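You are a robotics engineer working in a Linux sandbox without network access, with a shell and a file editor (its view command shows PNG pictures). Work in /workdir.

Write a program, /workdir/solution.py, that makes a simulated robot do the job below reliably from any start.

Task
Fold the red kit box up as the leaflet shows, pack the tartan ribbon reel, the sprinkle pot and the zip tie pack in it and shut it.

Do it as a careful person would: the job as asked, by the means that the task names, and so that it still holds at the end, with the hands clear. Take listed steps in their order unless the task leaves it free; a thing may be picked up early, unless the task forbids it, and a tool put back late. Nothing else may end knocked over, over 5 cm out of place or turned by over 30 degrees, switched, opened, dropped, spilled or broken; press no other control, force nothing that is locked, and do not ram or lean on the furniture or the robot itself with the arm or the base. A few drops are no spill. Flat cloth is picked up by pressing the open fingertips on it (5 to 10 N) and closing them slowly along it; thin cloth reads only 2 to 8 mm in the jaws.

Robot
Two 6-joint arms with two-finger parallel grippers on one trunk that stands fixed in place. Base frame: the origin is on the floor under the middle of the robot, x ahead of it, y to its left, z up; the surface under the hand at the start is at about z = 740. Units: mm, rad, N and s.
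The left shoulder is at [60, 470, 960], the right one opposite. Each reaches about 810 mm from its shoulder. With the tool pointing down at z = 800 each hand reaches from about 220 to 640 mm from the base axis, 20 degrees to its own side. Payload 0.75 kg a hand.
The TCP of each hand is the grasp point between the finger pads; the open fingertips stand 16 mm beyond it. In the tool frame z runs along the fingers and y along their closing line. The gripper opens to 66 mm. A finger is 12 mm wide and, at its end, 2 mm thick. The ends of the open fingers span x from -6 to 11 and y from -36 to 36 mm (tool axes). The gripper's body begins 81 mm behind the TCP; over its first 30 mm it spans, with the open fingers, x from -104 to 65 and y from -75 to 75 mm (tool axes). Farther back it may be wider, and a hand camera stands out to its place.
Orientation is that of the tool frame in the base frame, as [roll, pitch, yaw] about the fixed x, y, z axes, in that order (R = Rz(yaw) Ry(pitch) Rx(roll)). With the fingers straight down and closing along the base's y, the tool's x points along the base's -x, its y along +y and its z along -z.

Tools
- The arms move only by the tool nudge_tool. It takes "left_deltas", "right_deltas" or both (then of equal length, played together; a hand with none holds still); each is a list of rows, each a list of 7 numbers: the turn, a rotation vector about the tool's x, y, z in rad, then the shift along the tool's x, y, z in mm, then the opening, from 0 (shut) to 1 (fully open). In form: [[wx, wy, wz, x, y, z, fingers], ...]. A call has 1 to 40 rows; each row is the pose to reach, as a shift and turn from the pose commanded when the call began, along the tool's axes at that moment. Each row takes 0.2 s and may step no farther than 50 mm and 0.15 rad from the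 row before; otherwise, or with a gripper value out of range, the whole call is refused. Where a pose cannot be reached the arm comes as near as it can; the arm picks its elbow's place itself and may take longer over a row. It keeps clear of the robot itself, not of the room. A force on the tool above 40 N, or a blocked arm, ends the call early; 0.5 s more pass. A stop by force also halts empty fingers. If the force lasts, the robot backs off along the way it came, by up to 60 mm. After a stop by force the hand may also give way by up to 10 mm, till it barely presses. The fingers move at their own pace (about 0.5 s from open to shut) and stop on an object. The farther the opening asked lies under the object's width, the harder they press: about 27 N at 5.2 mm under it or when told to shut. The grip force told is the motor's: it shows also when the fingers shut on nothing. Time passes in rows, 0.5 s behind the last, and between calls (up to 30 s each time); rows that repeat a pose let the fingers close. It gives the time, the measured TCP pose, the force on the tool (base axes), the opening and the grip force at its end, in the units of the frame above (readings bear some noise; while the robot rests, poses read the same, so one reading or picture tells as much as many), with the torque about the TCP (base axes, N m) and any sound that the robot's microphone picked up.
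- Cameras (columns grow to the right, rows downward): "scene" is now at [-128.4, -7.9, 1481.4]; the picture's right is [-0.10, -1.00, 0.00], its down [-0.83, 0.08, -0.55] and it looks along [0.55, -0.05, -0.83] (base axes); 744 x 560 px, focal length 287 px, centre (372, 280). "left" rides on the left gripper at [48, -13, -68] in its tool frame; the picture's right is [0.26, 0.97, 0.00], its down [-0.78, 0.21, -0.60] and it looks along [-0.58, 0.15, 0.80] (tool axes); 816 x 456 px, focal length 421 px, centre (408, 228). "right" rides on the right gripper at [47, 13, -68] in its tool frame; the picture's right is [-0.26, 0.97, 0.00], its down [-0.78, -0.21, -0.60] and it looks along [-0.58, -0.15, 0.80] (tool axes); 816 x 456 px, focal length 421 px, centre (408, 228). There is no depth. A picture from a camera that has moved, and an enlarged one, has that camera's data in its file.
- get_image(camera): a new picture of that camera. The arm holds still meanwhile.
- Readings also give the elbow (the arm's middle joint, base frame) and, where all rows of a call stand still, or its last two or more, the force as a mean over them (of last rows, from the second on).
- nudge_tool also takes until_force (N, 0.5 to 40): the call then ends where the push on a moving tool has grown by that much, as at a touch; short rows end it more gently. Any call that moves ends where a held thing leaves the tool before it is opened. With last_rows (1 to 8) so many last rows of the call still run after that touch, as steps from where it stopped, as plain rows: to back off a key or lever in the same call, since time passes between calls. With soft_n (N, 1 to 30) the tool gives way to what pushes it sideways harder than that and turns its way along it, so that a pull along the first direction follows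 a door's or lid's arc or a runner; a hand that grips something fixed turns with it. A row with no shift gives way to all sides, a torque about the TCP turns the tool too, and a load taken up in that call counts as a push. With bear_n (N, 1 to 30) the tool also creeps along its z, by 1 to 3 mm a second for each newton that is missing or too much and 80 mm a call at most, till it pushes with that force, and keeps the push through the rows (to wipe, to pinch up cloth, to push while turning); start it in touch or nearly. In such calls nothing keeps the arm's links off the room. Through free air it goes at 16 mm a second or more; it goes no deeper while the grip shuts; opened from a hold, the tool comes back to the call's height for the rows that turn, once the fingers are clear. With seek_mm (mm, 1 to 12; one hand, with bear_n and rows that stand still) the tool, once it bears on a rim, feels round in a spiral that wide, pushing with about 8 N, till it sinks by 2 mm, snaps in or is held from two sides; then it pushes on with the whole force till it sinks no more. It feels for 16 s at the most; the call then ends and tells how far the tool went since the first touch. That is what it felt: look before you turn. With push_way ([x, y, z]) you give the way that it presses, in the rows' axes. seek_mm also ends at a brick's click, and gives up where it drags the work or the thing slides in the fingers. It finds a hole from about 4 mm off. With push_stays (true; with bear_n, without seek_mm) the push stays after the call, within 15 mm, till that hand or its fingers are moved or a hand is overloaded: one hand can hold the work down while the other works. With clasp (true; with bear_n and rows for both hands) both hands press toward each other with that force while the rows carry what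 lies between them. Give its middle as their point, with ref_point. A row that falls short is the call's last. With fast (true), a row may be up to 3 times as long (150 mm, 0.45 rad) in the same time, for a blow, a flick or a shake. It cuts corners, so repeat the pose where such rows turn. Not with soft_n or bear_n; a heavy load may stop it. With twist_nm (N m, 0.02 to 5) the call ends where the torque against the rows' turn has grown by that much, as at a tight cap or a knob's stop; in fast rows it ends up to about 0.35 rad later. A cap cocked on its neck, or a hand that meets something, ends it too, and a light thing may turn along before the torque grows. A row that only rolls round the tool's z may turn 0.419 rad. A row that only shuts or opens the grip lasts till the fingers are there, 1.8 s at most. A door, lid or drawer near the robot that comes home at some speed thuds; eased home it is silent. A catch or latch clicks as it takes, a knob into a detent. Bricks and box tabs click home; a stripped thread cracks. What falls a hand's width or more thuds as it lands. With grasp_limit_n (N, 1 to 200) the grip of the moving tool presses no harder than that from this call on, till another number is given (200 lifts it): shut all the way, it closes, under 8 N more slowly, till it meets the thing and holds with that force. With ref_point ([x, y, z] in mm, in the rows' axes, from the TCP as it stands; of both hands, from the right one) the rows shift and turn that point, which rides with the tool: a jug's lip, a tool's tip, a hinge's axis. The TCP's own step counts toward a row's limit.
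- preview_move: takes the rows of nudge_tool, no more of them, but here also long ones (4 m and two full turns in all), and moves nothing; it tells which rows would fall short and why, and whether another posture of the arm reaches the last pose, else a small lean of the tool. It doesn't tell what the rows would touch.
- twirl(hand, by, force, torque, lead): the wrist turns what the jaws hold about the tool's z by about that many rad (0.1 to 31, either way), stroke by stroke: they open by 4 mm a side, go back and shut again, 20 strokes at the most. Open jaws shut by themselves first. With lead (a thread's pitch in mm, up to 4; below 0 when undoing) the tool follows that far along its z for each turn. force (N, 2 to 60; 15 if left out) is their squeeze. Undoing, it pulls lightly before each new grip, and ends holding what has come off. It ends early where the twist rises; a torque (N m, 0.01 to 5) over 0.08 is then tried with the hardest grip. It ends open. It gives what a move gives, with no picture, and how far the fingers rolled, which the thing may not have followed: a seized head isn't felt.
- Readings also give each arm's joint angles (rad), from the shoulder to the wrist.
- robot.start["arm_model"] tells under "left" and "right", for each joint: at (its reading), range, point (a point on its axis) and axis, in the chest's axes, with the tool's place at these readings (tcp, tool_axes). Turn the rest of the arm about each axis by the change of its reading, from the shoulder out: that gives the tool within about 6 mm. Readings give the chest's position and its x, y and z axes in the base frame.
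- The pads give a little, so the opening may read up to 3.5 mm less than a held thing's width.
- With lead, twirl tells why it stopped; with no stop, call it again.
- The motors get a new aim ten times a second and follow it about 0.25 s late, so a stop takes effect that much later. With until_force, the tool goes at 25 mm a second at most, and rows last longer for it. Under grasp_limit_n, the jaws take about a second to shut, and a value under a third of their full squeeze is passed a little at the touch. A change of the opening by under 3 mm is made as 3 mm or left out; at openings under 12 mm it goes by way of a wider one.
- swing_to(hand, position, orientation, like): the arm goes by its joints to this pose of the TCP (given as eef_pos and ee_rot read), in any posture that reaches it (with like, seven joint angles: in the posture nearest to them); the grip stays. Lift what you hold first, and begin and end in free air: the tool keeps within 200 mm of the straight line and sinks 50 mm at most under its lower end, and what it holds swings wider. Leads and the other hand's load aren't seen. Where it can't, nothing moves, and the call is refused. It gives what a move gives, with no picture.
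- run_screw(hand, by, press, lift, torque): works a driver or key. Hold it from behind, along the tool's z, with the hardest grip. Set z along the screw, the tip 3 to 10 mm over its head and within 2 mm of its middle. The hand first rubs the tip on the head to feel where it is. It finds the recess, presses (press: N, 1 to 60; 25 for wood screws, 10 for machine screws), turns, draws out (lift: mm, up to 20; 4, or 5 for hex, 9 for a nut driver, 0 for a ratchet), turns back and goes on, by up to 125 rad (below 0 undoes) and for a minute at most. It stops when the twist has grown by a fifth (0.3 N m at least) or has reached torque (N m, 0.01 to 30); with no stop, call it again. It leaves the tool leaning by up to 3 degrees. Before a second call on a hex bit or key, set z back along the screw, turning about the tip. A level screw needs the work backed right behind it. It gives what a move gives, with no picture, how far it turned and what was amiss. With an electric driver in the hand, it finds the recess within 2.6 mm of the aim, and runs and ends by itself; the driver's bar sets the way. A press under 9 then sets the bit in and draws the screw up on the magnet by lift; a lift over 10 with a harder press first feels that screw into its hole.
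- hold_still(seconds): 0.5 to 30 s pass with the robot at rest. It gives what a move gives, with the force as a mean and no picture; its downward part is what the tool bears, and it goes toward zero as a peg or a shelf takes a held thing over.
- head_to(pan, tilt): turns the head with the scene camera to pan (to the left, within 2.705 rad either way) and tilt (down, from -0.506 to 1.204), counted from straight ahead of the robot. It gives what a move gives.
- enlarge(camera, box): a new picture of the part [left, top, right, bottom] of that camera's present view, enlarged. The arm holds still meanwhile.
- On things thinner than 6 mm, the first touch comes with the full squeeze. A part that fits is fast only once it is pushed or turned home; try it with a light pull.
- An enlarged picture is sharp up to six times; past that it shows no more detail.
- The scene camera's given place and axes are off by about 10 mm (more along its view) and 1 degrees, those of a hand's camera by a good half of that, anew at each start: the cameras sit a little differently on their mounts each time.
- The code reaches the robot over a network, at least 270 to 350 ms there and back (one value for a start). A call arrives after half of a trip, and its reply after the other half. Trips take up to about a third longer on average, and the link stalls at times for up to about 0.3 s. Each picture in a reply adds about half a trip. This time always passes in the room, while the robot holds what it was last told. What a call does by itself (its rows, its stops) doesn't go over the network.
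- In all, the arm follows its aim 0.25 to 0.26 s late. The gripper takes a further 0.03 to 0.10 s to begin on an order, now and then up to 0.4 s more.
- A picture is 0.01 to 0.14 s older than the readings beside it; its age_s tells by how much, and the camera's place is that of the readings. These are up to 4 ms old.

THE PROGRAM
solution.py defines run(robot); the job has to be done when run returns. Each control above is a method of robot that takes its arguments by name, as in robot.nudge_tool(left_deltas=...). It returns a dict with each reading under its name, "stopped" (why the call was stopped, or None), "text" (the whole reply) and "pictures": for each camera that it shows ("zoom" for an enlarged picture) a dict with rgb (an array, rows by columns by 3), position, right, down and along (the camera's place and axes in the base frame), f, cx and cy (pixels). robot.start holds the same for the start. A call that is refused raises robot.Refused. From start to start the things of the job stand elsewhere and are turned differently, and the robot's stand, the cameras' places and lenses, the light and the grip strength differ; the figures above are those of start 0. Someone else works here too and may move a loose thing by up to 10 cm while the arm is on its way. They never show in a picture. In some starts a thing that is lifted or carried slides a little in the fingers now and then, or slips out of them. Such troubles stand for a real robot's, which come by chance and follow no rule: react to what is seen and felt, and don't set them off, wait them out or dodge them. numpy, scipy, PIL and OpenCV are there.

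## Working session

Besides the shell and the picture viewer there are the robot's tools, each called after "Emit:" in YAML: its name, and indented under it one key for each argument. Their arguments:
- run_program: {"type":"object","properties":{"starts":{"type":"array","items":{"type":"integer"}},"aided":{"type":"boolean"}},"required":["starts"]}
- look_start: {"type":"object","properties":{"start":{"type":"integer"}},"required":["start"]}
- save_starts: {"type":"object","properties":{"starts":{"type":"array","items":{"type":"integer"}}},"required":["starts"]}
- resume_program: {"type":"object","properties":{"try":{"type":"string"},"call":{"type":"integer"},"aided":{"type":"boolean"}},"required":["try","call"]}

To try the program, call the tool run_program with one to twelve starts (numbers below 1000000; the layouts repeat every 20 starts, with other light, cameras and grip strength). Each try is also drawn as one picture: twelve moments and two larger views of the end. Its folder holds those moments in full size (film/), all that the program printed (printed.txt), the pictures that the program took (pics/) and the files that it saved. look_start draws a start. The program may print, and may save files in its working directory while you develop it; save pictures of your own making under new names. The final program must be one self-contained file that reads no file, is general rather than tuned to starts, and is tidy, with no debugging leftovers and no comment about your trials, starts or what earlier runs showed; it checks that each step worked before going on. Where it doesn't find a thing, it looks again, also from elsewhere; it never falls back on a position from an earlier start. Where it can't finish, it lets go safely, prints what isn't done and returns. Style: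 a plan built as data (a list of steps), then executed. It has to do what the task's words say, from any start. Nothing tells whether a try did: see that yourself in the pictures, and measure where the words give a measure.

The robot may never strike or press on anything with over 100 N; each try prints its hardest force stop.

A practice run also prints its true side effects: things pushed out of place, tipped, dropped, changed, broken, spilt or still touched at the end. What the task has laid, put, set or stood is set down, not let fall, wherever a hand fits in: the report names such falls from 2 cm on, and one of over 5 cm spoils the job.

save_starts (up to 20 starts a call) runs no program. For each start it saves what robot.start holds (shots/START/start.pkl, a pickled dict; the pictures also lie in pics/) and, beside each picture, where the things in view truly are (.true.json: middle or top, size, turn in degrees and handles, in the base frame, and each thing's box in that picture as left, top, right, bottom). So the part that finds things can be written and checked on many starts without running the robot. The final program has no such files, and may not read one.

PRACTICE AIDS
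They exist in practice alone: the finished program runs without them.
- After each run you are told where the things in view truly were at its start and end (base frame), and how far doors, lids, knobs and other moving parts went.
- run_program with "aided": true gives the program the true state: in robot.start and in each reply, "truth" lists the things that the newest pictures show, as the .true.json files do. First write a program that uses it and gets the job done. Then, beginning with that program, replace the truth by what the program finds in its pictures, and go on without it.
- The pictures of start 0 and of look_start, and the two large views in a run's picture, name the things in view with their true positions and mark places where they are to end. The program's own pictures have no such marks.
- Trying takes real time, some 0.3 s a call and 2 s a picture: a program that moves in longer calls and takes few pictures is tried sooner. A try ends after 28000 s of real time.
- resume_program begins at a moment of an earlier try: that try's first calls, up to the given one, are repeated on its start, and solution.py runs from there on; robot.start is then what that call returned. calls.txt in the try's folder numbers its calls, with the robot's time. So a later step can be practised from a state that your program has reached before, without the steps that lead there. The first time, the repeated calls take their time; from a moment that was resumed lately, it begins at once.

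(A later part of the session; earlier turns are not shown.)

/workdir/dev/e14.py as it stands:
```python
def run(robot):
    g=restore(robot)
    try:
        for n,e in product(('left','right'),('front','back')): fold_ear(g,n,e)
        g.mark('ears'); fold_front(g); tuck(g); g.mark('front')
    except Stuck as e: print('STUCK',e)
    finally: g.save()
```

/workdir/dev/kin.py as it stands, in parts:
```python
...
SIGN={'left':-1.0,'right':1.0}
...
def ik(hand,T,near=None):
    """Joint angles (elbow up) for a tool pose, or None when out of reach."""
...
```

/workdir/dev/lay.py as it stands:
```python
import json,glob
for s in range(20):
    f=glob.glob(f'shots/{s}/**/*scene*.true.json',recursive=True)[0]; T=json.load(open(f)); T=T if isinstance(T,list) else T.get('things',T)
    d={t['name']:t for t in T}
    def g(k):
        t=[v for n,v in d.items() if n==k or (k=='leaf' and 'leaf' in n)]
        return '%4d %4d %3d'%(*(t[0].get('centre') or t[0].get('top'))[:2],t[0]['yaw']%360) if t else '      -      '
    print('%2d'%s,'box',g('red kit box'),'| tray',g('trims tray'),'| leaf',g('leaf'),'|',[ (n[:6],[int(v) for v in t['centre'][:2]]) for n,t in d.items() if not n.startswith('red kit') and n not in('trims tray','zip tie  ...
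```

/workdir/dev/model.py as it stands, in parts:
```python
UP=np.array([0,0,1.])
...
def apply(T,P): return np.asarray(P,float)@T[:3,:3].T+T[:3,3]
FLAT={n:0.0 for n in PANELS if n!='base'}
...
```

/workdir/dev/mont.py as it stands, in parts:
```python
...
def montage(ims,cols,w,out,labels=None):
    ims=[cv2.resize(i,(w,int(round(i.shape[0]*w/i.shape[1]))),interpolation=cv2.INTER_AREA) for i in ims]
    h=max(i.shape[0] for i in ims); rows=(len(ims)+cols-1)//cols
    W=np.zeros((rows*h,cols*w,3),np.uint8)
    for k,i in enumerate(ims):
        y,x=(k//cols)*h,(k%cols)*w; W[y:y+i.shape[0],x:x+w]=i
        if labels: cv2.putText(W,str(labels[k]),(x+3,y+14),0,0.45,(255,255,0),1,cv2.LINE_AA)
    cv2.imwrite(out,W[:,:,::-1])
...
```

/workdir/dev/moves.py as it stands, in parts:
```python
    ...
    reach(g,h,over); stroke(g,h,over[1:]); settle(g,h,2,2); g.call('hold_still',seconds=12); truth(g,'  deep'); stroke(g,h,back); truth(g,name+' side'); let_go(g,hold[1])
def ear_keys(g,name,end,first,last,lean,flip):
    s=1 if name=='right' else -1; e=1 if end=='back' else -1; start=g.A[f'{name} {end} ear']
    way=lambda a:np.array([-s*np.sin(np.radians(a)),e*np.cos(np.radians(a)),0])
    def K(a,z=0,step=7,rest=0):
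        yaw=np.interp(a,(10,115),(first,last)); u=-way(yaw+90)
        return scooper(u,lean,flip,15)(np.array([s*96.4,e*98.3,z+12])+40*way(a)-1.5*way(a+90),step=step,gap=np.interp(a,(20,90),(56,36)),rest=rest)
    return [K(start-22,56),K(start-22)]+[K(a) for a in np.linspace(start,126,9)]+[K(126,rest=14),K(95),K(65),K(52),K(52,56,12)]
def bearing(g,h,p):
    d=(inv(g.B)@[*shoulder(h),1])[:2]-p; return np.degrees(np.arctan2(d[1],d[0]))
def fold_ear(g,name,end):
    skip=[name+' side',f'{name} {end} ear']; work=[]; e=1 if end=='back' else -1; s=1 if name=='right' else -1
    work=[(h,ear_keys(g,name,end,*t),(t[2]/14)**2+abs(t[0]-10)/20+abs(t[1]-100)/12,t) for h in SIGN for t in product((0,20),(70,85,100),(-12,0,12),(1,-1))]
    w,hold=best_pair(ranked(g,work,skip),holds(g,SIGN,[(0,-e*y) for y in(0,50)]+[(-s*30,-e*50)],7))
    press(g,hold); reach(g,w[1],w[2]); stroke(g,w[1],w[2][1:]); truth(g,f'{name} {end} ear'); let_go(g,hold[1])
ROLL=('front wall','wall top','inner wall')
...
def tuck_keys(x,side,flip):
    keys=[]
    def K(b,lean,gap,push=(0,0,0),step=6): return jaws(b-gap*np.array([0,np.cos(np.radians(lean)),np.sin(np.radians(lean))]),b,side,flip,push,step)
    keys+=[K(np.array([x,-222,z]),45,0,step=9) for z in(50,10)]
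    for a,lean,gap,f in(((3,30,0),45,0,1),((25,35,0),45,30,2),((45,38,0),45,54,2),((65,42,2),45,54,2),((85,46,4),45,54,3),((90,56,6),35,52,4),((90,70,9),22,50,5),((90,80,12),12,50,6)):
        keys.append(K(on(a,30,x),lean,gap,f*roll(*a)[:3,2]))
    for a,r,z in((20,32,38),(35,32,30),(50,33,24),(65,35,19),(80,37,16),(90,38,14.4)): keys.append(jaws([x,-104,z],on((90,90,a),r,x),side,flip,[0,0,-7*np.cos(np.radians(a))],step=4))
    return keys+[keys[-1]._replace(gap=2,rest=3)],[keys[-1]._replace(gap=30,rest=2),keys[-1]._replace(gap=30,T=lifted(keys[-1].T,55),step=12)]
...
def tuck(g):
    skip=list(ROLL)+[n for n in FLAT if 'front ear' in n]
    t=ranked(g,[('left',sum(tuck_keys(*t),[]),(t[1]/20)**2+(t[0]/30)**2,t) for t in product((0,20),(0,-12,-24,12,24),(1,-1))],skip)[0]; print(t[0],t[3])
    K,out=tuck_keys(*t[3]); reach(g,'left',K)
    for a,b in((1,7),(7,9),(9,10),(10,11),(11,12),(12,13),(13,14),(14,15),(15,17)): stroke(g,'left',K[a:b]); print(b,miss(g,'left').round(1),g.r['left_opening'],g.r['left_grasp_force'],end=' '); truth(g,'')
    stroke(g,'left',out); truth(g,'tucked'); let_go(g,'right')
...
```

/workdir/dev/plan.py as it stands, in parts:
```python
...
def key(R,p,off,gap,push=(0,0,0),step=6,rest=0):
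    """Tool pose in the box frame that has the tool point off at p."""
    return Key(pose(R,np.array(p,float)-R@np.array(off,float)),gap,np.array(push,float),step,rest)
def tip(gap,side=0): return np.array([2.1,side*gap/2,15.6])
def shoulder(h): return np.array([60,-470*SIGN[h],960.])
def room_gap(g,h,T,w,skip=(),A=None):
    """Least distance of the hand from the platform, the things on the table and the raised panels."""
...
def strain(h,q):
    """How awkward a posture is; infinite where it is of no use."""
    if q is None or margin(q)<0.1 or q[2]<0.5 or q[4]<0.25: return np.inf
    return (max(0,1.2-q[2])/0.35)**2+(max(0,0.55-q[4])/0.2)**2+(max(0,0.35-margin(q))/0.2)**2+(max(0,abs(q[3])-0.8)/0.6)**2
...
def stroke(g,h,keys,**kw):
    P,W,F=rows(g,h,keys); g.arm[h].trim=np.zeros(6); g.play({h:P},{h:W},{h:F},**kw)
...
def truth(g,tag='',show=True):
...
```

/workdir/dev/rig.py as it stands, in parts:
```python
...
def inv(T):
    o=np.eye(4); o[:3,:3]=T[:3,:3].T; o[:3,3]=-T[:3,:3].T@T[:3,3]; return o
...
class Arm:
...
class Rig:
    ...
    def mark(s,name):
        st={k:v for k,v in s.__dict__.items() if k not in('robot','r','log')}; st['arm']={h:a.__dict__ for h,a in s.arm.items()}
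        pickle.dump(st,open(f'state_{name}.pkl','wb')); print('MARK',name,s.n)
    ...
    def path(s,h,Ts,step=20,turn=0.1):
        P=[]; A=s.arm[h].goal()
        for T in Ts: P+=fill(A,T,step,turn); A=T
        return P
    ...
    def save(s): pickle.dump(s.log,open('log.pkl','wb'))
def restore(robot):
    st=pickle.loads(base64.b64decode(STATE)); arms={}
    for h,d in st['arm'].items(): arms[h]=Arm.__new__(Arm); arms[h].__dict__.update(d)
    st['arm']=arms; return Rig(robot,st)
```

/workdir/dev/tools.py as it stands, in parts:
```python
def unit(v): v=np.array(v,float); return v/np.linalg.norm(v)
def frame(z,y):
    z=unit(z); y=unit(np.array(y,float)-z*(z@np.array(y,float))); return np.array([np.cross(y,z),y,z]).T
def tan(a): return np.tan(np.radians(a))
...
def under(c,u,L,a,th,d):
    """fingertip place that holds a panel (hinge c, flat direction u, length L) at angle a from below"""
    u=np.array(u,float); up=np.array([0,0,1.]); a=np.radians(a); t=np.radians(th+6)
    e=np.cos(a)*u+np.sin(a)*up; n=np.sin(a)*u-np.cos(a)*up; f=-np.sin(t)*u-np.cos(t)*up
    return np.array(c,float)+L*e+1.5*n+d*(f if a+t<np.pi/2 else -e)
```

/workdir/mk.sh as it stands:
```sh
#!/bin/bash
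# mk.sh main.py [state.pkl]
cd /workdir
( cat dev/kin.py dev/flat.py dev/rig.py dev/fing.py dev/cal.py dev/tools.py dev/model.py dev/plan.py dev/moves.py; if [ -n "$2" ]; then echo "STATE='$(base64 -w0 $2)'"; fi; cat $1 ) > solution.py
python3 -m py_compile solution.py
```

Emit:
resume_program:
  try: "041_start14"
  call: 114
  aided: true

```text
start 14: the program crashed; ended at 565 s after 50 calls; force stops 0; side effects: kit box is still touched; picture: runs/046_start14/film.png
truly, at the start (base frame, mm): red kit box middle [374.0, -83.0, 741.0], turned -180.0 degrees; tartan ribbon reel middle [309.0, 228.0, 756.0], turned -92.0 degrees; red kit box inside top [374.0, -85.0, 743.0], turned -180.0 degrees; sprinkle pot middle [394.0, 225.0, 757.0], turned -92.0 degrees; zip tie pack middle [479.0, 222.0, 754.0], turned -92.0 degrees; towel middle [480.0, 433.0, 761.0], its own corners [[614.0, 447.0, 742.0], [541.0, 495.0, 741.0], [345.0, 369.0, 763.0], [471.0, 448.0, 783.0]], 21% lying open; trims tray middle [399.0, 225.0, 746.0], turned -92.0 degrees; red kit box front wall middle [373.0, 44.0, 741.0], turned to -0.0 degrees (shut 90.0, open 0.0); red kit box right side middle [252.0, -84.0, 741.0], turned to 0.0 degrees (shut 90.0, open 0.0); red kit box wall top middle [373.0, 73.0, 741.0], turned to -0.0 degrees (shut 90.0, open 0.0); red kit box right front ear middle [251.0, 44.0, 741.0], turned to -0.0 degrees (shut 90.0, open 0.0); red kit box left side middle [496.0, -83.0, 741.0], turned to 0.0 degrees (shut 90.0, open 0.0); red kit box inner wall middle [373.0, 101.0, 741.0], turned to 0.0 degrees (shut 90.0, open 0.0); red kit box back wall middle [375.0, -211.0, 741.0], turned to -0.0 degrees (shut 90.0, open 0.0); red kit box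 left front ear middle [495.0, 45.0, 741.0], turned to -0.0 degrees (shut 90.0, open 0.0); red kit box right back ear middle [253.0, -211.0, 741.0], turned to 0.0 degrees (shut 90.0, open 0.0)
truly, at the end (base frame, mm): red kit box middle [390.0, -96.0, 741.0], turned -180.0 degrees; tartan ribbon reel middle [309.0, 228.0, 756.0], turned -92.0 degrees; red kit box inside top [390.0, -98.0, 743.0], turned -180.0 degrees; sprinkle pot middle [394.0, 225.0, 757.0], turned -92.0 degrees; zip tie pack middle [479.0, 222.0, 754.0], turned -92.0 degrees; red kit box inner wall middle [390.0, 74.0, 788.0], turned to 1.4 degrees (shut 90.0, open 0.0); red kit box back wall middle [391.0, -223.0, 741.0], turned to 0.0 degrees (shut 90.0, open 0.0); red kit box wall top middle [390.0, 53.0, 768.0], turned to 13.3 degrees (shut 90.0, open 0.0); red kit box right back ear middle [315.0, -205.0, 772.0], turned to 68.4 degrees (shut 90.0, open 0.0); red kit box front wall middle [390.0, 28.0, 754.0], turned to 28.8 degrees (shut 90.0, open 0.0); red kit box left back ear middle [466.0, -202.0, 773.0], turned to 73.5 degrees (shut 90.0, open 0.0); red kit box right front ear middle [314.0, 13.0, 772.0], turned to 67.6 degrees (shut 90.0, open 0.0); red kit box right side middle [288.0, -96.0, 767.0], turned to 77.5 degrees (shut 90.0, open 0.0); red kit box left front ear middle [465.0, 12.0, 773.0], turned to 72.1 degrees (shut 90.0, open 0.0); red kit box left side middle [493.0, -96.0, 766.0], turned to 76.7 degrees (shut 90.0, open 0.0); trims tray middle [399.0, 225.0, 746.0], turned -92.0 degrees
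truly, parts that move: red kit box front wall turns from 90 (shut) to 0 (open) degrees: -0 at the start, -0 to 72.7 on the way, 28.8 at the end; red kit box right side turns from 90 (shut) to 0 (open) degrees: 0 at the start, 0 to 92 on the way, 77.5 at the end; red kit box wall top turns from 90 (shut) to 0 (open) degrees: -0 at the start, -0 to 27 on the way, 13.3 at the end; red kit box right front ear turns from 90 (shut) to 0 (open) degrees: -0 at the start, -31.6 to 109.1 on the way, 67.6 at the end; red kit box left side turns from 90 (shut) to 0 (open) degrees: 0 at the start, 0 to 85.4 on the way, 76.7 at the end; red kit box inner wall turns from 90 (shut) to 0 (open) degrees: 0 at the start, -1 to 9 on the way, 1.4 at the end; red kit box back wall turns from 90 (shut) to 0 (open) degrees: -0 at the start, -0 to -0 on the way, 0 at the end; red kit box left front ear turns from 90 (shut) to 0 (open) degrees: -0 at the start, -8 to 128.5 on the way, 72.1 at the end
  r = _umath_linalg.det(a, signature=signature)
Traceback (most recent call last):
  File "solution.py", line 614, in run
    g.mark('ears'); fold_front(g); tuck(g); g.mark('front')
                                   ~~~~^^^
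  File "solution.py", line 592, in tuck
    K,out=tuck_keys(*t[3]); reach(g,'left',K)
                            ~~~~~^^^^^^^^^^^^
  File "solution.py", line 465, in reach
    def reach(g,h,keys): go(g,h,g.B@keys[0].T,keys[0].gap)
                         ~~^^^^^^^^^^^^^^^^^^^^^^^^^^^^^^^
  File "solution.py", line 442, in go
    P=route(g,h,T,max(gap,66*a.grip))+[T]*rest
      ~~~~~^^^^^^^^^^^^^^^^^^^^^^^^^^
  File "solution.py", line 435, in route
    P=[X for qa,qb in zip(Q,Q[1:]) for X in joint_path(h,qa,qb)]
                                            ~~~~~~~~~~^^^^^^^^^
  File "solution.py", line 424, in joint_path
    n=int(max(np.abs(qa-qb).max()/0.11,steps(fk(h,qa),fk(h,qb),38,0.125)))+1
                                       ~~~~~^^^^^^^^^^^^^^^^^^^^^^^^^^^^
  File "solution.py", line 111, in steps
    def steps(A,B,step,turn): return int(max(1,np.ceil(np.linalg.norm(B[:3,3]-A[:3,3])/step-1e-6),np.ceil(np.linalg.norm(rotvec(A[:3,:3].T@B[:3,:3]))/turn)))
                                                                                                                         ~~~~~~^^^^^^^^^^^^^^^^^^^^^
  File "solution.py", line 106, in rotvec
    def rotvec(R): return Rot.from_matrix(R).as_rotvec()
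                          ~~~~~~~~~~~~~~~^^^
  File "scipy/spatial/transform/_rotation.pyx", line 1159, in scipy.spatial.transform._rotation.Rotation.from_matrix
numpy.linalg.LinAlgError: SVD did not converge
```

```bash
cd /workdir && head -24 runs/046_start14/printed.txt | cut -c1-250
```

```text
  pair 7.2 l 6.5 (20,100,12,1) r 0.6 ((30,50),24,-45,1) gap 34
   held [-1.6, -5.4, 9.7]
left front ear [389. -92.] 180.9 rs=92 rfe=-32 rbe=-32 ls=77 lfe=72 lbe=-8
  pair 0.8 r 0.5 (20,100,0,-1) l 0.3 ((0,-50),24,25,1) gap 51
   held [-2.4, 2.6, 10.1]
left back ear [389. -93.] 180.9 rs=92 rfe=-32 rbe=-32 ls=79 lfe=72 lbe=74
  pair 0.9 l 0.5 (0,100,0,-1) r 0.3 ((-30,50),12,25,-1) gap 32
   held [2.3, 1.8, 15.1]
right front ear [389. -93.] 180.9 rs=88 rfe=68 rbe=-32 ls=79 lfe=72 lbe=74
  pair 2.2 r 1.8 (0,100,0,1) l 0.5 ((0,-50),24,-20,-1) gap 38
   held [0.1, 2.5, 11.2]
right back ear [389. -94.] 180.9 rs=86 rfe=68 rbe=68 ls=79 lfe=72 lbe=74
MARK ears 145
  pair 1.4 l 1.1 (20,0,-1) r 0.2 ((20,65),12,25,1) gap 32
   held [-0.1, 0.5, 19.4]
held [389. -94.] 180.9 rs=86 rfe=68 rbe=68 ls=79 lfe=72 lbe=74
   2 [-2.7  2.   0.1] 2.1   3 [-2.3 -0.9 -0. ] 4.6   5 [-0.3 -2.6 -1.4] 4.7   9 [-3.2 -3.  -2.8] 0.0
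front up [390. -95.] 180.4 rs=86 rfe=68 rbe=68 ls=79 lfe=72 lbe=74
   2 [-2.4  3.4  0.2] 1.1   3 [-1.5 -0.5  0.1] 5.0   5 [-0.4 -2.4 -1.2] 4.6   9 [-0.9 -2.3 -3.9] 1.4
front up [390. -96.] 180.2 fw=29 wt=13 rs=78 rfe=68 rbe=68 ls=77 lfe=72 lbe=74
MARK up 164
solution.py:279: RuntimeWarning: invalid value encountered in divide
  def unit(v): v=np.array(v,float); return v/np.linalg.norm(v)
1.4280419327826215 (20, 0, -1)
```

```bash
cd /workdir
python3 - <<'EOF'
s=open('dev/moves.py').read()
old=s[s.index("def ear_keys"):s.index('def bearing')]
new='''def ear_keys(g,name,end,first,last,flip,top=147):
    s=1 if name=='right' else -1; e=1 if end=='back' else -1; start=g.A[f'{name} {end} ear']
    way=lambda a:np.array([-s*np.sin(np.radians(a)),e*np.cos(np.radians(a)),0])
    def K(a,z=0,step=7,rest=0):
        yaw=np.interp(a,(10,120),(first,last)); off=np.radians(max(a,0)-yaw); slope=0.38 if flip*s*e*off<0 else 0.23
        R=frame(way(max(a,0)+90)*(0.14+slope*abs(np.sin(off)))-UP,-flip*way(yaw+90))
        return key(R,np.array([s*96.4,e*98.3,z+12])+42*way(a)-3*way(a+90),tip(58,flip),58,step=step,rest=rest)
    return [K(start-20,56),K(start-20)]+[K(a) for a in np.linspace(start,top,10)]+[K(top,rest=20),K(120),K(95),K(66),K(66,56,12)]
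'''
s=s.replace(old,new)
s=s.replace("(t[2]/14)**2+abs(t[0]-10)/20+abs(t[1]-100)/12,t) for h in SIGN for t in product((0,20),(70,85,100),(-12,0,12),(1,-1))]","abs(t[0]-10)/20+abs(t[1]-75)/30,t) for h in SIGN for t in product((0,20,40),(45,60,75,88),(1,-1))]")
s=s.replace("45,0,step=9) for z in(50,10)]","45,.5,step=9) for z in(50,10)]").replace("((3,30,0),45,0,1)","((3,30,0),45,.5,1)")
s=s.replace("stroke(g,w[1],w[2][1:]); truth(g,f'{name} {end} ear')","stroke(g,w[1],w[2][1:-4]); truth(g,'  deep'); stroke(g,w[1],w[2][-4:]); truth(g,f'{name} {end} ear')")
open('dev/moves.py','w').write(s)
EOF
python3 - <<'EOF'
import numpy as np
# which tool x side faces the ear when off>0
s=e=1;flip=1
way=lambda a:np.array([-s*np.sin(np.radians(a)),e*np.cos(np.radians(a)),0])
for s in(1,-1):
  for e in(1,-1):
    y=-way(60+90); z=np.array([0,0,-1.]); x=np.cross(y,z); print(s,e,round(x@way(140+90),2))
EOF
./mk.sh dev/e14.py runs/041_start14/state_sides.pkl
```

```text
1 1 -0.98
1 -1 0.98
-1 1 0.98
-1 -1 -0.98
```

```bash
cd /workdir && sed -i 's/slope=0.38 if flip\*s\*e\*off<0/slope=0.38 if flip*s*e*off>0/' dev/moves.py && ./mk.sh dev/e14.py runs/041_start14/state_sides.pkl
```

```text
(no output)
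```

Emit:
resume_program:
  try: "041_start14"
  call: 114
  aided: true

```text
start 14: the program ran to its end; ended at 372 s after 0 calls; force stops 0; side effects: none; picture: runs/047_start14/film.png
truly, at the start (base frame, mm): red kit box middle [374.0, -83.0, 741.0], turned -180.0 degrees; tartan ribbon reel middle [309.0, 228.0, 756.0], turned -92.0 degrees; red kit box inside top [374.0, -85.0, 743.0], turned -180.0 degrees; sprinkle pot middle [394.0, 225.0, 757.0], turned -92.0 degrees; zip tie pack middle [479.0, 222.0, 754.0], turned -92.0 degrees; towel middle [480.0, 433.0, 761.0], its own corners [[614.0, 447.0, 742.0], [541.0, 495.0, 741.0], [345.0, 369.0, 763.0], [471.0, 448.0, 783.0]], 21% lying open; trims tray middle [399.0, 225.0, 746.0], turned -92.0 degrees; red kit box front wall middle [373.0, 44.0, 741.0], turned to -0.0 degrees (shut 90.0, open 0.0); red kit box right side middle [252.0, -84.0, 741.0], turned to 0.0 degrees (shut 90.0, open 0.0); red kit box wall top middle [373.0, 73.0, 741.0], turned to -0.0 degrees (shut 90.0, open 0.0); red kit box right front ear middle [251.0, 44.0, 741.0], turned to -0.0 degrees (shut 90.0, open 0.0); red kit box left side middle [496.0, -83.0, 741.0], turned to 0.0 degrees (shut 90.0, open 0.0); red kit box inner wall middle [373.0, 101.0, 741.0], turned to 0.0 degrees (shut 90.0, open 0.0); red kit box back wall middle [375.0, -211.0, 741.0], turned to -0.0 degrees (shut 90.0, open 0.0); red kit box left front ear middle [495.0, 45.0, 741.0], turned to -0.0 degrees (shut 90.0, open 0.0); red kit box right back ear middle [253.0, -211.0, 741.0], turned to 0.0 degrees (shut 90.0, open 0.0)
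truly, at the end (base frame, mm): red kit box middle [388.0, -93.0, 742.0], turned -179.0 degrees; tartan ribbon reel middle [309.0, 228.0, 756.0], turned -92.0 degrees; red kit box inside top [388.0, -95.0, 743.0], turned -179.0 degrees; sprinkle pot middle [394.0, 225.0, 757.0], turned -92.0 degrees; zip tie pack middle [479.0, 222.0, 754.0], turned -92.0 degrees; red kit box inner wall middle [385.0, 92.0, 741.0], turned to 0.0 degrees (shut 90.0, open 0.0); red kit box wall top middle [385.0, 63.0, 742.0], turned to -0.0 degrees (shut 90.0, open 0.0); red kit box front wall middle [386.0, 34.0, 742.0], turned to -0.0 degrees (shut 90.0, open 0.0); red kit box left lid wing middle [504.0, -344.0, 742.0], turned to 0.1 degrees (shut 90.0, open 0.0); red kit box lid middle [392.0, -342.0, 741.0], turned to 0.0 degrees (shut 90.0, open 0.0); red kit box left front ear middle [488.0, 36.0, 767.0], turned to -8.0 degrees (shut 90.0, open 0.0); red kit box left back ear middle [492.0, -218.0, 767.0], turned to -8.0 degrees (shut 90.0, open 0.0); red kit box back wall middle [390.0, -220.0, 741.0], turned to 0.0 degrees (shut 90.0, open 0.0); red kit box right front ear middle [275.0, 28.0, 768.0], turned to -31.6 degrees (shut 90.0, open 0.0); trims tray middle [399.0, 225.0, 746.0], turned -92.0 degrees; red kit box lid flap middle [394.0, -460.0, 742.0], turned to 0.0 degrees (shut 90.0, open 0.0)
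truly, parts that move: red kit box front wall turns from 90 (shut) to 0 (open) degrees: -0 at the start, -0 to -0 on the way, -0 at the end; red kit box right side turns from 90 (shut) to 0 (open) degrees: 0 at the start, 0 to 0 on the way, 0 at the end; red kit box wall top turns from 90 (shut) to 0 (open) degrees: -0 at the start, -0 to -0 on the way, -0 at the end; red kit box right front ear turns from 90 (shut) to 0 (open) degrees: -0 at the start, -31.6 to -0 on the way, -31.6 at the end; red kit box left side turns from 90 (shut) to 0 (open) degrees: 0 at the start, 0 to 0 on the way, 0 at the end; red kit box inner wall turns from 90 (shut) to 0 (open) degrees: 0 at the start, 0 to 0 on the way, 0 at the end; red kit box back wall turns from 90 (shut) to 0 (open) degrees: -0 at the start, -0 to -0 on the way, 0 at the end; red kit box left front ear turns from 90 (shut) to 0 (open) degrees: -0 at the start, -8 to -0 on the way, -8 at the end
STUCK no posture for the two hands
```

```bash
cd /workdir && cat dev/dry.py | head -20; cat > dev/off.py <<'EOF'
# usage: from off import *; g=load('runs/X/state_y.pkl')
import pickle,os,sys
os.chdir('/workdir')
src=''.join(open('dev/%s.py'%n).read() for n in 'kin flat rig fing cal tools model plan moves'.split())
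exec(src)
class Fake:
    start=None
def load(p):
    st=pickle.load(open(p,'rb')); arms={}
    for h,d in st['arm'].items(): arms[h]=Arm.__new__(Arm); arms[h].__dict__.update(d)
    st['arm']=arms; return Rig(Fake(),st)
EOF
cat > /tmp/a.py <<'EOF'
import sys; sys.path.insert(0,'/workdir/dev')
from off import *
g=load('runs/041_start14/state_sides.pkl')
for name,end in product(('left','right'),('front','back')):
  print(name,end)
  skip=[name+' side',f'{name} {end} ear']
  for h in SIGN:
    for t in product((0,30),(45,88),(1,-1)):
        K=ear_keys(g,name,end,*t); Q=[ik(h,g.B@k.T) for k in K]
        st=[strain(h,q) for q in Q]
        if max(st)<50: print('  ',h,t,'strain',round(max(st),1),'gap',round(min(room_gap(g,h,g.B@k.T,k.gap,skip) for k in K)),'q6',np.round([Q[0][5],Q[-6][5]],1))
EOF
python3 /tmp/a.py
```

```text
# dry run of solution.py with a fake robot: planning only
import time,sys
exec(open('solution.py').read())
class Fake:
    start={}
    def __getattr__(s,n): return lambda **k:{'t':0,'text':'t:','stopped':None,'pictures':{}}
SET={'side':75,'ear':85}
Rig.where=lambda s,h:s.arm[h].goal()
def settle(*a): pass
def truth(g,tag='',show=True):
    if tag in g.A: g.A[tag]=SET.get(tag.split()[-1],45)
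    if tag=='front up': g.A.update(dict(zip(ROLL,(47,6,3))))
    print(tag,g.n,round(time.time()-t0,1))
Rig.mark=lambda s,n:None; Rig.save=lambda s:None; Rig.shot=lambda s,*a,**k:None
Rig.r=None; Fake.start={'left_opening':0,'left_grasp_force':0}; Rig.call=lambda s,*a,**k:s.__dict__.update(r={'stopped':None,'left_opening':0,'left_grasp_force':2,'right_grasp_force':2,'left_wrist_force':0,'right_wrist_force':0})
t0=time.time(); run(Fake())
left front
left back
   right (0, 88, -1) strain 1.0 gap 26 q6 [-1.1  0.8]
   right (30, 88, -1) strain 1.0 gap 9 q6 [-0.6  0.8]
right front
   left (0, 88, 1) strain 3.0 gap 20 q6 [2.8 1. ]
   left (0, 88, -1) strain 2.9 gap 20 q6 [-0.3 -2.2]
   left (30, 88, 1) strain 3.0 gap 1 q6 [2.5 1. ]
   left (30, 88, -1) strain 2.9 gap 4 q6 [-0.7 -2.2]
   right (0, 88, 1) strain 3.0 gap 20 q6 [-0.3  0.8]
   right (30, 88, 1) strain 1.4 gap 1 q6 [0.4 0.8]
   right (30, 88, -1) strain 2.1 gap 4 q6 [-2.8 -2.3]
right back
   right (0, 45, -1) strain 1.2 gap 24 q6 [2.6 1.2]
   right (0, 88, 1) strain 1.0 gap 24 q6 [-0.5 -2.7]
   right (0, 88, -1) strain 0.5 gap 24 q6 [2.6 0.5]
   right (30, 45, 1) strain 0.9 gap 8 q6 [-0.8 -2. ]
   right (30, 45, -1) strain 0.7 gap 5 q6 [2.4 1.2]
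   right (30, 88, 1) strain 0.4 gap 8 q6 [-0.8 -2.7]
   right (30, 88, -1) strain 0.7 gap 5 q6 [2.4 0.5]
```

```bash
cd /workdir && python3 dev/lay.py
```

```text
 0 box  321  -69 160 | tray  515  258  91 | leaf       -       | [('towel', [430, 433])]
 1 box  410 -230 165 | tray  416  136 272 | leaf       -       | [('towel', [480, 333])]
 2 box  318 -115 197 | tray  460  251  93 | leaf       -       | [('towel', [430, 433])]
 3 box  358 -177 163 | tray  402  147 269 | leaf       -       | []
 4 box  290 -155 166 | tray  417  180  96 | leaf  622 -226 277 | [('towel', [430, 383])]
 5 box  429 -118 186 | tray  417  196 277 | leaf       -       | [('towel', [530, 384])]
 6 box  360 -143 159 | tray  414  167 264 | leaf       -       | [('towel', [430, 383])]
 7 box  400 -136 180 | tray  383  240 276 | leaf       -       | [('towel', [480, 433])]
 8 box  327 -245 183 | tray  419   92 100 | leaf       -       | [('towel', [430, 283])]
 9 box  407 -102 212 | tray  415  201 263 | leaf       -       | [('towel', [530, 383])]
10 box  380 -127 177 | tray  394  258 268 | leaf       -       | [('towel', [480, 433])]
11 box  304 -124 161 | tray  381  188 264 | leaf       -       | [('towel', [430, 383])]
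12 box  331 -275 170 | tray  463   92 268 | leaf       -       | []
13 box  331  -87 160 | tray  393  222 271 | leaf       -       | []
14 box  374  -83 180 | tray  399  225 268 | leaf       -       | [('towel', [480, 433])]
15 box  375 -118 195 | tray  390  196 265 | leaf       -       | [('towel', [430, 383])]
16 box  358  -45 155 | tray  486  281  82 | leaf       -       | [('towel', [480, 483])]
17 box  292 -130 151 | tray  424  185  89 | leaf       -       | [('towel', [430, 383])]
18 box  416  -93 151 | tray  391  297 278 | leaf       -       | [('towel', [480, 483])]
19 box  439 -287 179 | tray  465   77 273 | leaf  707 -277 270 | []
```

```bash
cd /workdir && python3 - <<'EOF'
s=open('dev/moves.py').read()
s=s.replace("def ear_keys(g,name,end,first,last,flip,top=147):","def ear_keys(g,h,name,end,first,last,lean,flip,top=147):")
old=s[s.index("        R=frame(way(max(a,0)+90)*(0.14"):s.index("        return key(R,np.array([s*96.4,e*98.3,z+12])")]
new='''        n=way(max(a,0)+90); R=frame(home+n*max(0,0.14+slope*abs(np.sin(off))-home@n)-UP,-flip*way(yaw+90))
'''
s=s.replace(old,new)
s=s.replace("    def K(a,z=0,step=7,rest=0):\n        yaw=np.interp(a,(10,120)","    home=unit(([s*96,e*98,0]-apply(inv(g.B),shoulder(h)))*[1,1,0])*tan(lean)\n    def K(a,z=0,step=7,rest=0):\n        yaw=np.interp(a,(10,120)")
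s=s.replace("work=[(h,ear_keys(g,name,end,*t),abs(t[0]-10)/20+abs(t[1]-75)/30,t) for h in SIGN for t in product((0,20,40),(45,60,75,88),(1,-1))]","work=[(h,ear_keys(g,h,name,end,*t),abs(t[1]-75)/30+(t[2]/25)**2,t) for h in SIGN for t in product((0,20),(60,75,88),(0,20,35),(1,-1))]")
open('dev/moves.py','w').write(s)
EOF
cat > /tmp/a.py <<'EOF'
import sys; sys.path.insert(0,'/workdir/dev')
from off import *
g=load('runs/041_start14/state_sides.pkl')
for cx in(388,370):
 g.B[0,3]=cx
 for name,end in product(('left',),('front',)):
  skip=[name+' side',f'{name} {end} ear']
  for h in SIGN:
    for t in product((0,),(60,88),(0,20,35),(1,-1)):
        K=ear_keys(g,h,name,end,*t); Q=[ik(h,g.B@k.T) for k in K]
        st=[strain(h,q) for q in Q]
        if max(st)<50: print(cx,h,t,'strain',round(max(st),1),np.argmax(st),'gap',round(min(room_gap(g,h,g.B@k.T,k.gap,skip) for k in K)),'q6',np.round([Q[0][5],Q[-6][5]],1))
EOF
python3 /tmp/a.py
```

```text
388 left (0, 60, 20, 1) strain 2.3 1 gap 35 q6 [-0.9  0.6]
388 left (0, 88, 20, 1) strain 2.3 1 gap 35 q6 [-0.9  0.9]
370 left (0, 60, 20, 1) strain 1.0 1 gap 36 q6 [-0.9  0.6]
370 left (0, 88, 20, 1) strain 1.0 1 gap 35 q6 [-0.9  1. ]
```

```bash
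cd /workdir && ./mk.sh dev/e14.py runs/041_start14/state_sides.pkl
```

```text
(no output)
```

Emit:
resume_program:
  try: "041_start14"
  call: 114
  aided: true

```text
start 14: the program crashed; ended at 561 s after 56 calls; force stops 0; side effects: kit box is still touched; picture: runs/048_start14/film.png
truly, at the start (base frame, mm): red kit box middle [374.0, -83.0, 741.0], turned -180.0 degrees; tartan ribbon reel middle [309.0, 228.0, 756.0], turned -92.0 degrees; red kit box inside top [374.0, -85.0, 743.0], turned -180.0 degrees; sprinkle pot middle [394.0, 225.0, 757.0], turned -92.0 degrees; zip tie pack middle [479.0, 222.0, 754.0], turned -92.0 degrees; towel middle [480.0, 433.0, 761.0], its own corners [[614.0, 447.0, 742.0], [541.0, 495.0, 741.0], [345.0, 369.0, 763.0], [471.0, 448.0, 783.0]], 21% lying open; trims tray middle [399.0, 225.0, 746.0], turned -92.0 degrees; red kit box front wall middle [373.0, 44.0, 741.0], turned to -0.0 degrees (shut 90.0, open 0.0); red kit box right side middle [252.0, -84.0, 741.0], turned to 0.0 degrees (shut 90.0, open 0.0); red kit box wall top middle [373.0, 73.0, 741.0], turned to -0.0 degrees (shut 90.0, open 0.0); red kit box right front ear middle [251.0, 44.0, 741.0], turned to -0.0 degrees (shut 90.0, open 0.0); red kit box left side middle [496.0, -83.0, 741.0], turned to 0.0 degrees (shut 90.0, open 0.0); red kit box inner wall middle [373.0, 101.0, 741.0], turned to 0.0 degrees (shut 90.0, open 0.0); red kit box back wall middle [375.0, -211.0, 741.0], turned to -0.0 degrees (shut 90.0, open 0.0); red kit box left front ear middle [495.0, 45.0, 741.0], turned to -0.0 degrees (shut 90.0, open 0.0); red kit box right back ear middle [253.0, -211.0, 741.0], turned to 0.0 degrees (shut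 90.0, open 0.0)
truly, at the end (base frame, mm): red kit box middle [389.0, -94.0, 741.0], turned -180.0 degrees; tartan ribbon reel middle [309.0, 228.0, 756.0], turned -92.0 degrees; red kit box inside top [389.0, -96.0, 743.0], turned -180.0 degrees; sprinkle pot middle [394.0, 225.0, 757.0], turned -92.0 degrees; zip tie pack middle [479.0, 222.0, 754.0], turned -92.0 degrees; red kit box inner wall middle [388.0, 77.0, 786.0], turned to 1.4 degrees (shut 90.0, open 0.0); red kit box right back ear middle [319.0, -194.0, 769.0], turned to 86.8 degrees (shut 90.0, open 0.0); red kit box back wall middle [390.0, -221.0, 741.0], turned to 0.0 degrees (shut 90.0, open 0.0); red kit box wall top middle [388.0, 56.0, 767.0], turned to 12.6 degrees (shut 90.0, open 0.0); red kit box front wall middle [388.0, 30.0, 753.0], turned to 27.2 degrees (shut 90.0, open 0.0); red kit box left back ear middle [463.0, -193.0, 772.0], turned to 86.9 degrees (shut 90.0, open 0.0); red kit box right side middle [290.0, -95.0, 767.0], turned to 84.9 degrees (shut 90.0, open 0.0); red kit box right front ear middle [319.0, 7.0, 770.0], turned to 83.9 degrees (shut 90.0, open 0.0); red kit box left front ear middle [461.0, 7.0, 772.0], turned to 85.5 degrees (shut 90.0, open 0.0); red kit box left side middle [490.0, -93.0, 767.0], turned to 78.6 degrees (shut 90.0, open 0.0); trims tray middle [399.0, 225.0, 746.0], turned -92.0 degrees
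truly, parts that move: red kit box front wall turns from 90 (shut) to 0 (open) degrees: -0 at the start, -0 to 73.4 on the way, 27.2 at the end; red kit box right side turns from 90 (shut) to 0 (open) degrees: 0 at the start, 0 to 92 on the way, 84.9 at the end; red kit box wall top turns from 90 (shut) to 0 (open) degrees: -0 at the start, -0 to 25.7 on the way, 12.6 at the end; red kit box right front ear turns from 90 (shut) to 0 (open) degrees: -0 at the start, -31.6 to 145 on the way, 83.9 at the end; red kit box left side turns from 90 (shut) to 0 (open) degrees: 0 at the start, 0 to 85.4 on the way, 78.6 at the end; red kit box inner wall turns from 90 (shut) to 0 (open) degrees: 0 at the start, -1.1 to 8.8 on the way, 1.4 at the end; red kit box back wall turns from 90 (shut) to 0 (open) degrees: -0 at the start, -0 to -0 on the way, 0 at the end; red kit box left front ear turns from 90 (shut) to 0 (open) degrees: -0 at the start, -8 to 148.2 on the way, 85.5 at the end
  pair 4.0 l 2.5 (0,75,20,1) r 0.6 ((30,50),24,-45,1) gap 24
   held [-2.1, -5.4, 10.1]
  deep [389. -92.] 180.9 rs=92 rfe=-32 rbe=-32 ls=82 lfe=148 lbe=-8
left front ear [389. -91.] 180.9 rs=92 rfe=-32 rbe=-32 ls=80 lfe=86 lbe=-8
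  pair 3.6 r 1.4 (0,88,0,-1) l 1.7 ((30,-50),34,-45,-1) gap 27
   held [0.0, 2.6, 9.6]
  deep [389. -92.] 180.9 rs=92 rfe=-32 rbe=-32 ls=79 lfe=86 lbe=150
left back ear [389. -92.] 180.9 rs=92 rfe=-32 rbe=-32 ls=79 lfe=86 lbe=87
  pair 3.7 l 1.2 (0,75,20,-1) r 1.7 ((-30,50),12,25,-1) gap 24
   held [3.8, 2.3, 15.5]
  deep [388. -91.] 180.9 rs=88 rfe=145 rbe=-32 ls=79 lfe=86 lbe=87
right front ear [388. -91.] 180.9 rs=88 rfe=84 rbe=-32 ls=79 lfe=86 lbe=87
  pair 4.8 r 0.8 (20,88,0,-1) l 3.7 ((-30,-50),34,-45,-1) gap 28
   held [1.0, 0.8, 11.7]
  deep [388. -92.] 181.0 rs=85 rfe=84 rbe=149 ls=79 lfe=81 lbe=87
right back ear [388. -92.] 180.9 rs=85 rfe=84 rbe=87 ls=79 lfe=81 lbe=87
MARK ears 153
  pair 1.5 l 1.3 (20,0,-1) r 0.1 ((20,65),12,25,1) gap 32
   held [4.7, 1.3, 21.4]
held [388. -92.] 181.1 rs=85 rfe=84 rbe=87 ls=79 lfe=79 lbe=87
   2 [-1.5  1.3  0.1] 2.3   3 [-0.9 -0.7 -0. ] 3.9   5 [ 0.2 -2.2 -1.1] 4.3   9 [-3.1 -2.9 -2.1] 0.1
front up [388. -93.] 180.7 rs=85 rfe=84 rbe=87 ls=79 lfe=79 lbe=87
   2 [-2.3  3.8  0.2] 1.7   3 [-2.5 -1.1  0.1] 4.6   5 [-1.1 -2.7 -0.8] 5.3   9 [-1.  -2.6 -3.9] 1.1
front up [389. -94.] 180.5 fw=27 wt=13 rs=85 rfe=84 rbe=87 ls=79 lfe=86 lbe=87
MARK up 170
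Traceback (most recent call last):
  File "solution.py", line 616, in run
    g.mark('ears'); fold_front(g); tuck(g); g.mark('front')
                                   ~~~~^^^
  File "solution.py", line 593, in tuck
    t=ranked(g,[('left',sum(tuck_keys(*t),[]),(t[1]/20)**2+(t[0]/30)**2,t) for t in product((0,20),(0,-12,-24,12,24),(1,-1))],skip)[0]; print(t[0],t[3])
      ~~~~~~~~~~~~~~~~~~~~~~~~~~~~~~~~~~~~~~~~~~~~~~~~~~~~~~~~~~~~~~~~~~~~~~~~~~~~~~~~~~~~~~~~~~~~~~~~~~~~~~~~~~~~~~~~~~~~~~~~~~~~~^^^
IndexError: list index out of range
```

```bash
cd /workdir && python3 - <<'EOF'
s=open('dev/moves.py').read()
s=s.replace("keys+=[K(np.array([x,-222,z]),45,.5,step=9) for z in(50,10)]","keys+=[K(np.array([x,-216,z]),22,.5,step=9) for z in(70,14)]")
s=s.replace("((3,30,0),45,.5,1),((25,35,0),45,30,2)","((5,25,0),28,.5,1),((25,30,0),38,30,2)")
open('dev/moves.py','w').write(s)
EOF
cat > dev/e14.py <<'EOF'
def run(robot):
    g=restore(robot)
    try: tuck(g); g.mark('front')
    except Stuck as e: print('STUCK',e)
    finally: g.save()
EOF
./mk.sh dev/e14.py runs/048_start14/state_up.pkl; cat > /tmp/a.py <<'EOF'
import sys; sys.path.insert(0,'/workdir/dev')
from off import *
g=load('runs/048_start14/state_up.pkl')
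skip=list(ROLL)+[n for n in FLAT if 'front ear' in n]
for t in product((0,20),(0,-12,12),(1,-1)):
    K=sum(tuck_keys(*t),[]); print(t,[round(min(99,strain('left',ik('left',g.B@k.T)))) for k in K],[round(room_gap(g,'left',g.B@k.T,k.gap,skip)) for k in K][:6])
EOF
python3 /tmp/a.py
```

```text
(0, 0, 1) [0, 1, 99, 1, 1, 1, 1, 1, 0, 0, 0, 0, 0, 1, 1, 1, 1, 1, 1] [59, 16, 38, 33, 33, 46]
(0, 0, -1) [0, 0, 0, 0, 1, 1, 1, 0, 0, 0, 1, 0, 0, 1, 1, 1, 1, 1, 1] [59, 16, 38, 33, 32, 46]
(0, -12, 1) [1, 1, 99, 99, 1, 99, 99, 1, 0, 1, 3, 2, 3, 3, 99, 99, 99, 99, 5] [58, 15, 32, 32, 31, 43]
(0, -12, -1) [0, 0, 0, 0, 0, 0, 0, 0, 0, 1, 4, 3, 3, 4, 99, 99, 99, 99, 99] [58, 15, 31, 31, 30, 43]
(0, 12, 1) [1, 2, 99, 3, 4, 3, 4, 2, 0, 0, 0, 0, 0, 0, 0, 0, 0, 0, 0] [58, 16, 31, 32, 30, 45]
(0, 12, -1) [0, 2, 2, 3, 4, 3, 3, 2, 0, 0, 0, 0, 0, 0, 0, 0, 0, 0, 0] [58, 16, 32, 33, 31, 45]
(20, 0, 1) [0, 1, 99, 1, 1, 1, 1, 1, 0, 0, 0, 0, 0, 0, 0, 0, 0, 0, 0] [59, 16, 38, 33, 33, 47]
(20, 0, -1) [0, 0, 0, 0, 1, 1, 1, 0, 0, 0, 0, 0, 0, 0, 1, 1, 1, 1, 1] [59, 16, 38, 33, 33, 47]
(20, -12, 1) [1, 2, 99, 99, 1, 1, 99, 1, 0, 0, 1, 1, 1, 2, 3, 3, 3, 3, 2] [59, 16, 32, 32, 31, 44]
(20, -12, -1) [0, 0, 0, 0, 0, 0, 0, 0, 0, 0, 2, 1, 1, 2, 3, 3, 3, 3, 3] [58, 16, 31, 32, 30, 43]
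(20, 12, 1) [1, 99, 99, 4, 5, 4, 4, 2, 0, 0, 0, 0, 0, 0, 0, 0, 0, 0, 0] [59, 16, 31, 32, 30, 45]
(20, 12, -1) [1, 99, 99, 4, 4, 4, 4, 2, 0, 0, 0, 0, 0, 0, 0, 0, 0, 0, 0] [59, 17, 32, 33, 31, 45]
```

Emit:
resume_program:
  try: "048_start14"
  call: 170
  aided: true

```text
start 14: the program ran to its end; ended at 600 s after 22 calls; force stops 0; side effects: none; picture: runs/049_start14/film.png
truly, at the start (base frame, mm): red kit box middle [374.0, -83.0, 741.0], turned -180.0 degrees; tartan ribbon reel middle [309.0, 228.0, 756.0], turned -92.0 degrees; red kit box inside top [374.0, -85.0, 743.0], turned -180.0 degrees; sprinkle pot middle [394.0, 225.0, 757.0], turned -92.0 degrees; zip tie pack middle [479.0, 222.0, 754.0], turned -92.0 degrees; towel middle [480.0, 433.0, 761.0], its own corners [[614.0, 447.0, 742.0], [541.0, 495.0, 741.0], [345.0, 369.0, 763.0], [471.0, 448.0, 783.0]], 21% lying open; trims tray middle [399.0, 225.0, 746.0], turned -92.0 degrees; red kit box front wall middle [373.0, 44.0, 741.0], turned to -0.0 degrees (shut 90.0, open 0.0); red kit box right side middle [252.0, -84.0, 741.0], turned to 0.0 degrees (shut 90.0, open 0.0); red kit box wall top middle [373.0, 73.0, 741.0], turned to -0.0 degrees (shut 90.0, open 0.0); red kit box right front ear middle [251.0, 44.0, 741.0], turned to -0.0 degrees (shut 90.0, open 0.0); red kit box left side middle [496.0, -83.0, 741.0], turned to 0.0 degrees (shut 90.0, open 0.0); red kit box inner wall middle [373.0, 101.0, 741.0], turned to 0.0 degrees (shut 90.0, open 0.0); red kit box back wall middle [375.0, -211.0, 741.0], turned to -0.0 degrees (shut 90.0, open 0.0); red kit box left front ear middle [495.0, 45.0, 741.0], turned to -0.0 degrees (shut 90.0, open 0.0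); red kit box right back ear middle [253.0, -211.0, 741.0], turned to 0.0 degrees (shut 90.0, open 0.0)
truly, at the end (base frame, mm): red kit box middle [389.0, -95.0, 742.0], turned -180.0 degrees; tartan ribbon reel middle [309.0, 228.0, 756.0], turned -92.0 degrees; red kit box inside top [389.0, -97.0, 743.0], turned -180.0 degrees; sprinkle pot middle [394.0, 225.0, 757.0], turned -92.0 degrees; zip tie pack middle [479.0, 222.0, 754.0], turned -92.0 degrees; red kit box inner wall middle [389.0, 17.0, 803.0], turned to 53.2 degrees (shut 90.0, open 0.0); red kit box wall top middle [389.0, 38.0, 785.0], turned to 40.2 degrees (shut 90.0, open 0.0); red kit box right back ear middle [321.0, -195.0, 767.0], turned to 86.8 degrees (shut 90.0, open 0.0); red kit box front wall middle [389.0, 22.0, 762.0], turned to 52.3 degrees (shut 90.0, open 0.0); red kit box back wall middle [390.0, -222.0, 742.0], turned to 0.0 degrees (shut 90.0, open 0.0); red kit box right front ear middle [321.0, 5.0, 767.0], turned to 86.8 degrees (shut 90.0, open 0.0); red kit box left back ear middle [459.0, -194.0, 769.0], turned to 86.9 degrees (shut 90.0, open 0.0); red kit box right side middle [292.0, -95.0, 767.0], turned to 89.2 degrees (shut 90.0, open 0.0); red kit box left side middle [487.0, -95.0, 767.0], turned to 85.9 degrees (shut 90.0, open 0.0); red kit box lid middle [390.0, -344.0, 742.0], turned to -0.0 degrees (shut 90.0, open 0.0); red kit box right lid wing middle [278.0, -348.0, 742.0], turned to 0.0 degrees (shut 90.0, open 0.0)
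truly, parts that move: red kit box front wall turns from 90 (shut) to 0 (open) degrees: -0 at the start, -0 to 93.3 on the way, 52.3 at the end; red kit box right side turns from 90 (shut) to 0 (open) degrees: 0 at the start, 0 to 92 on the way, 89.2 at the end; red kit box wall top turns from 90 (shut) to 0 (open) degrees: -0 at the start, -0 to 72.9 on the way, 40.2 at the end; red kit box right front ear turns from 90 (shut) to 0 (open) degrees: -0 at the start, -31.6 to 145 on the way, 86.8 at the end; red kit box left side turns from 90 (shut) to 0 (open) degrees: 0 at the start, 0 to 88.3 on the way, 85.9 at the end; red kit box inner wall turns from 90 (shut) to 0 (open) degrees: 0 at the start, -1.1 to 97.1 on the way, 53.2 at the end; red kit box back wall turns from 90 (shut) to 0 (open) degrees: -0 at the start, -0 to -0 on the way, 0 at the end; red kit box left front ear turns from 90 (shut) to 0 (open) degrees: -0 at the start, -8 to 148.2 on the way, 86.4 at the end
1.3620588294145013 (0, 0, -1)
7 [-0.8  2.6  3.5] 54.1 0.1  [389. -94.] 180.5 fw=92 wt=28 iw=8 rs=84 rfe=106 rbe=87 ls=79 lfe=96 lbe=87
9 [ 0.5  4.3 -1.1] 50.2 0.1  [389. -94.] 180.4 fw=93 wt=55 iw=15 rs=84 rfe=131 rbe=87 ls=80 lfe=109 lbe=87
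10 [ 0.8  4.5 -5.1] 49.8 0.0  [389. -94.] 180.3 fw=93 wt=64 iw=15 rs=83 rfe=121 rbe=87 ls=83 lfe=112 lbe=87
11 [  2.1   1.1 -12.5] 38.1 0.1  [389. -95.] 180.3 fw=92 wt=66 iw=22 rs=85 rfe=113 rbe=87 ls=85 lfe=112 lbe=87
12 [  2.2  -0.1 -18.6] 38.1 0.1  [389. -95.] 180.2 fw=92 wt=68 iw=22 rs=86 rfe=113 rbe=87 ls=86 lfe=112 lbe=87
13 [  2.4  -4.4 -24.6] 33.8 6.2  [389. -95.] 180.2 fw=91 wt=71 iw=21 rs=87 rfe=112 rbe=87 ls=87 lfe=112 lbe=87
14 [  2.5  -7.3 -29.4] 32.6 22.2  [389. -95.] 180.2 fw=91 wt=63 iw=34 rs=87 rfe=112 rbe=87 ls=87 lfe=112 lbe=87
15 [  2.9  -8.  -32.3] 25.9 28.9  [389. -95.] 180.2 fw=91 wt=33 iw=80 rs=88 rfe=106 rbe=87 ls=88 lfe=106 lbe=87
17 [  3.3  -3.4 -15.8] 12.2 32.7  [389. -95.] 180.2 fw=90 wt=73 iw=97 rs=89 rfe=90 rbe=87 ls=88 lfe=91 lbe=87
tucked [389. -95.] 180.2 fw=57 wt=43 iw=58 rs=89 rfe=87 rbe=87 ls=86 lfe=86 lbe=87
MARK front 192
```

```bash
cd /workdir && python3 - <<'EOF'
import pickle,sys
sys.path.insert(0,'dev'); from mont import montage
L=pickle.load(open('runs/049_start14/log.pkl','rb'))
ims=[L[i]['pic']['rgb'] for i in(-7,-5,-3,-2)]; print(ims[0].shape)
h,w=ims[0].shape[:2]
montage([i[int(h*.1):int(h*.8),:int(w*.55)] for i in ims],4,450,'pics/m.png',[-7,-5,-3,-2])
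for i in range(-9,0): print(L[i]['r']['left_wrist_force'],[ (t['name'][12:],t['now']) for t in L[i]['truth'] if t['name'][12:] in('front wall','wall top','inner wall')])
EOF
```

```text
(560, 744, 3)
[-11.9, 17.4, 10.4] [('wall top', 55.1), ('inner wall', 15.0), ('front wall', 93.3)]
[-13.2, 19.9, 14.4] [('wall top', 64.3), ('inner wall', 15.0), ('front wall', 92.8)]
[-12.1, 19.5, 19.3] [('wall top', 66.0), ('inner wall', 21.6), ('front wall', 92.0)]
[1.2, -1.5, 14.9] [('wall top', 68.1), ('inner wall', 21.9), ('front wall', 91.6)]
[-15.2, 19.1, 22.9] [('wall top', 70.9), ('inner wall', 21.0), ('front wall', 91.3)]
[-16.2, 20.8, 24.6] [('wall top', 62.9), ('inner wall', 34.5), ('front wall', 91.3)]
[-16.9, 21.5, 25.4] [('wall top', 32.6), ('inner wall', 79.7), ('front wall', 91.0)]
[0.9, 0.0, 17.4] [('wall top', 72.8), ('inner wall', 97.1), ('front wall', 90.5)]
[3.1, -2.5, -5.1] [('inner wall', 57.5), ('wall top', 43.4), ('front wall', 57.3)]
```

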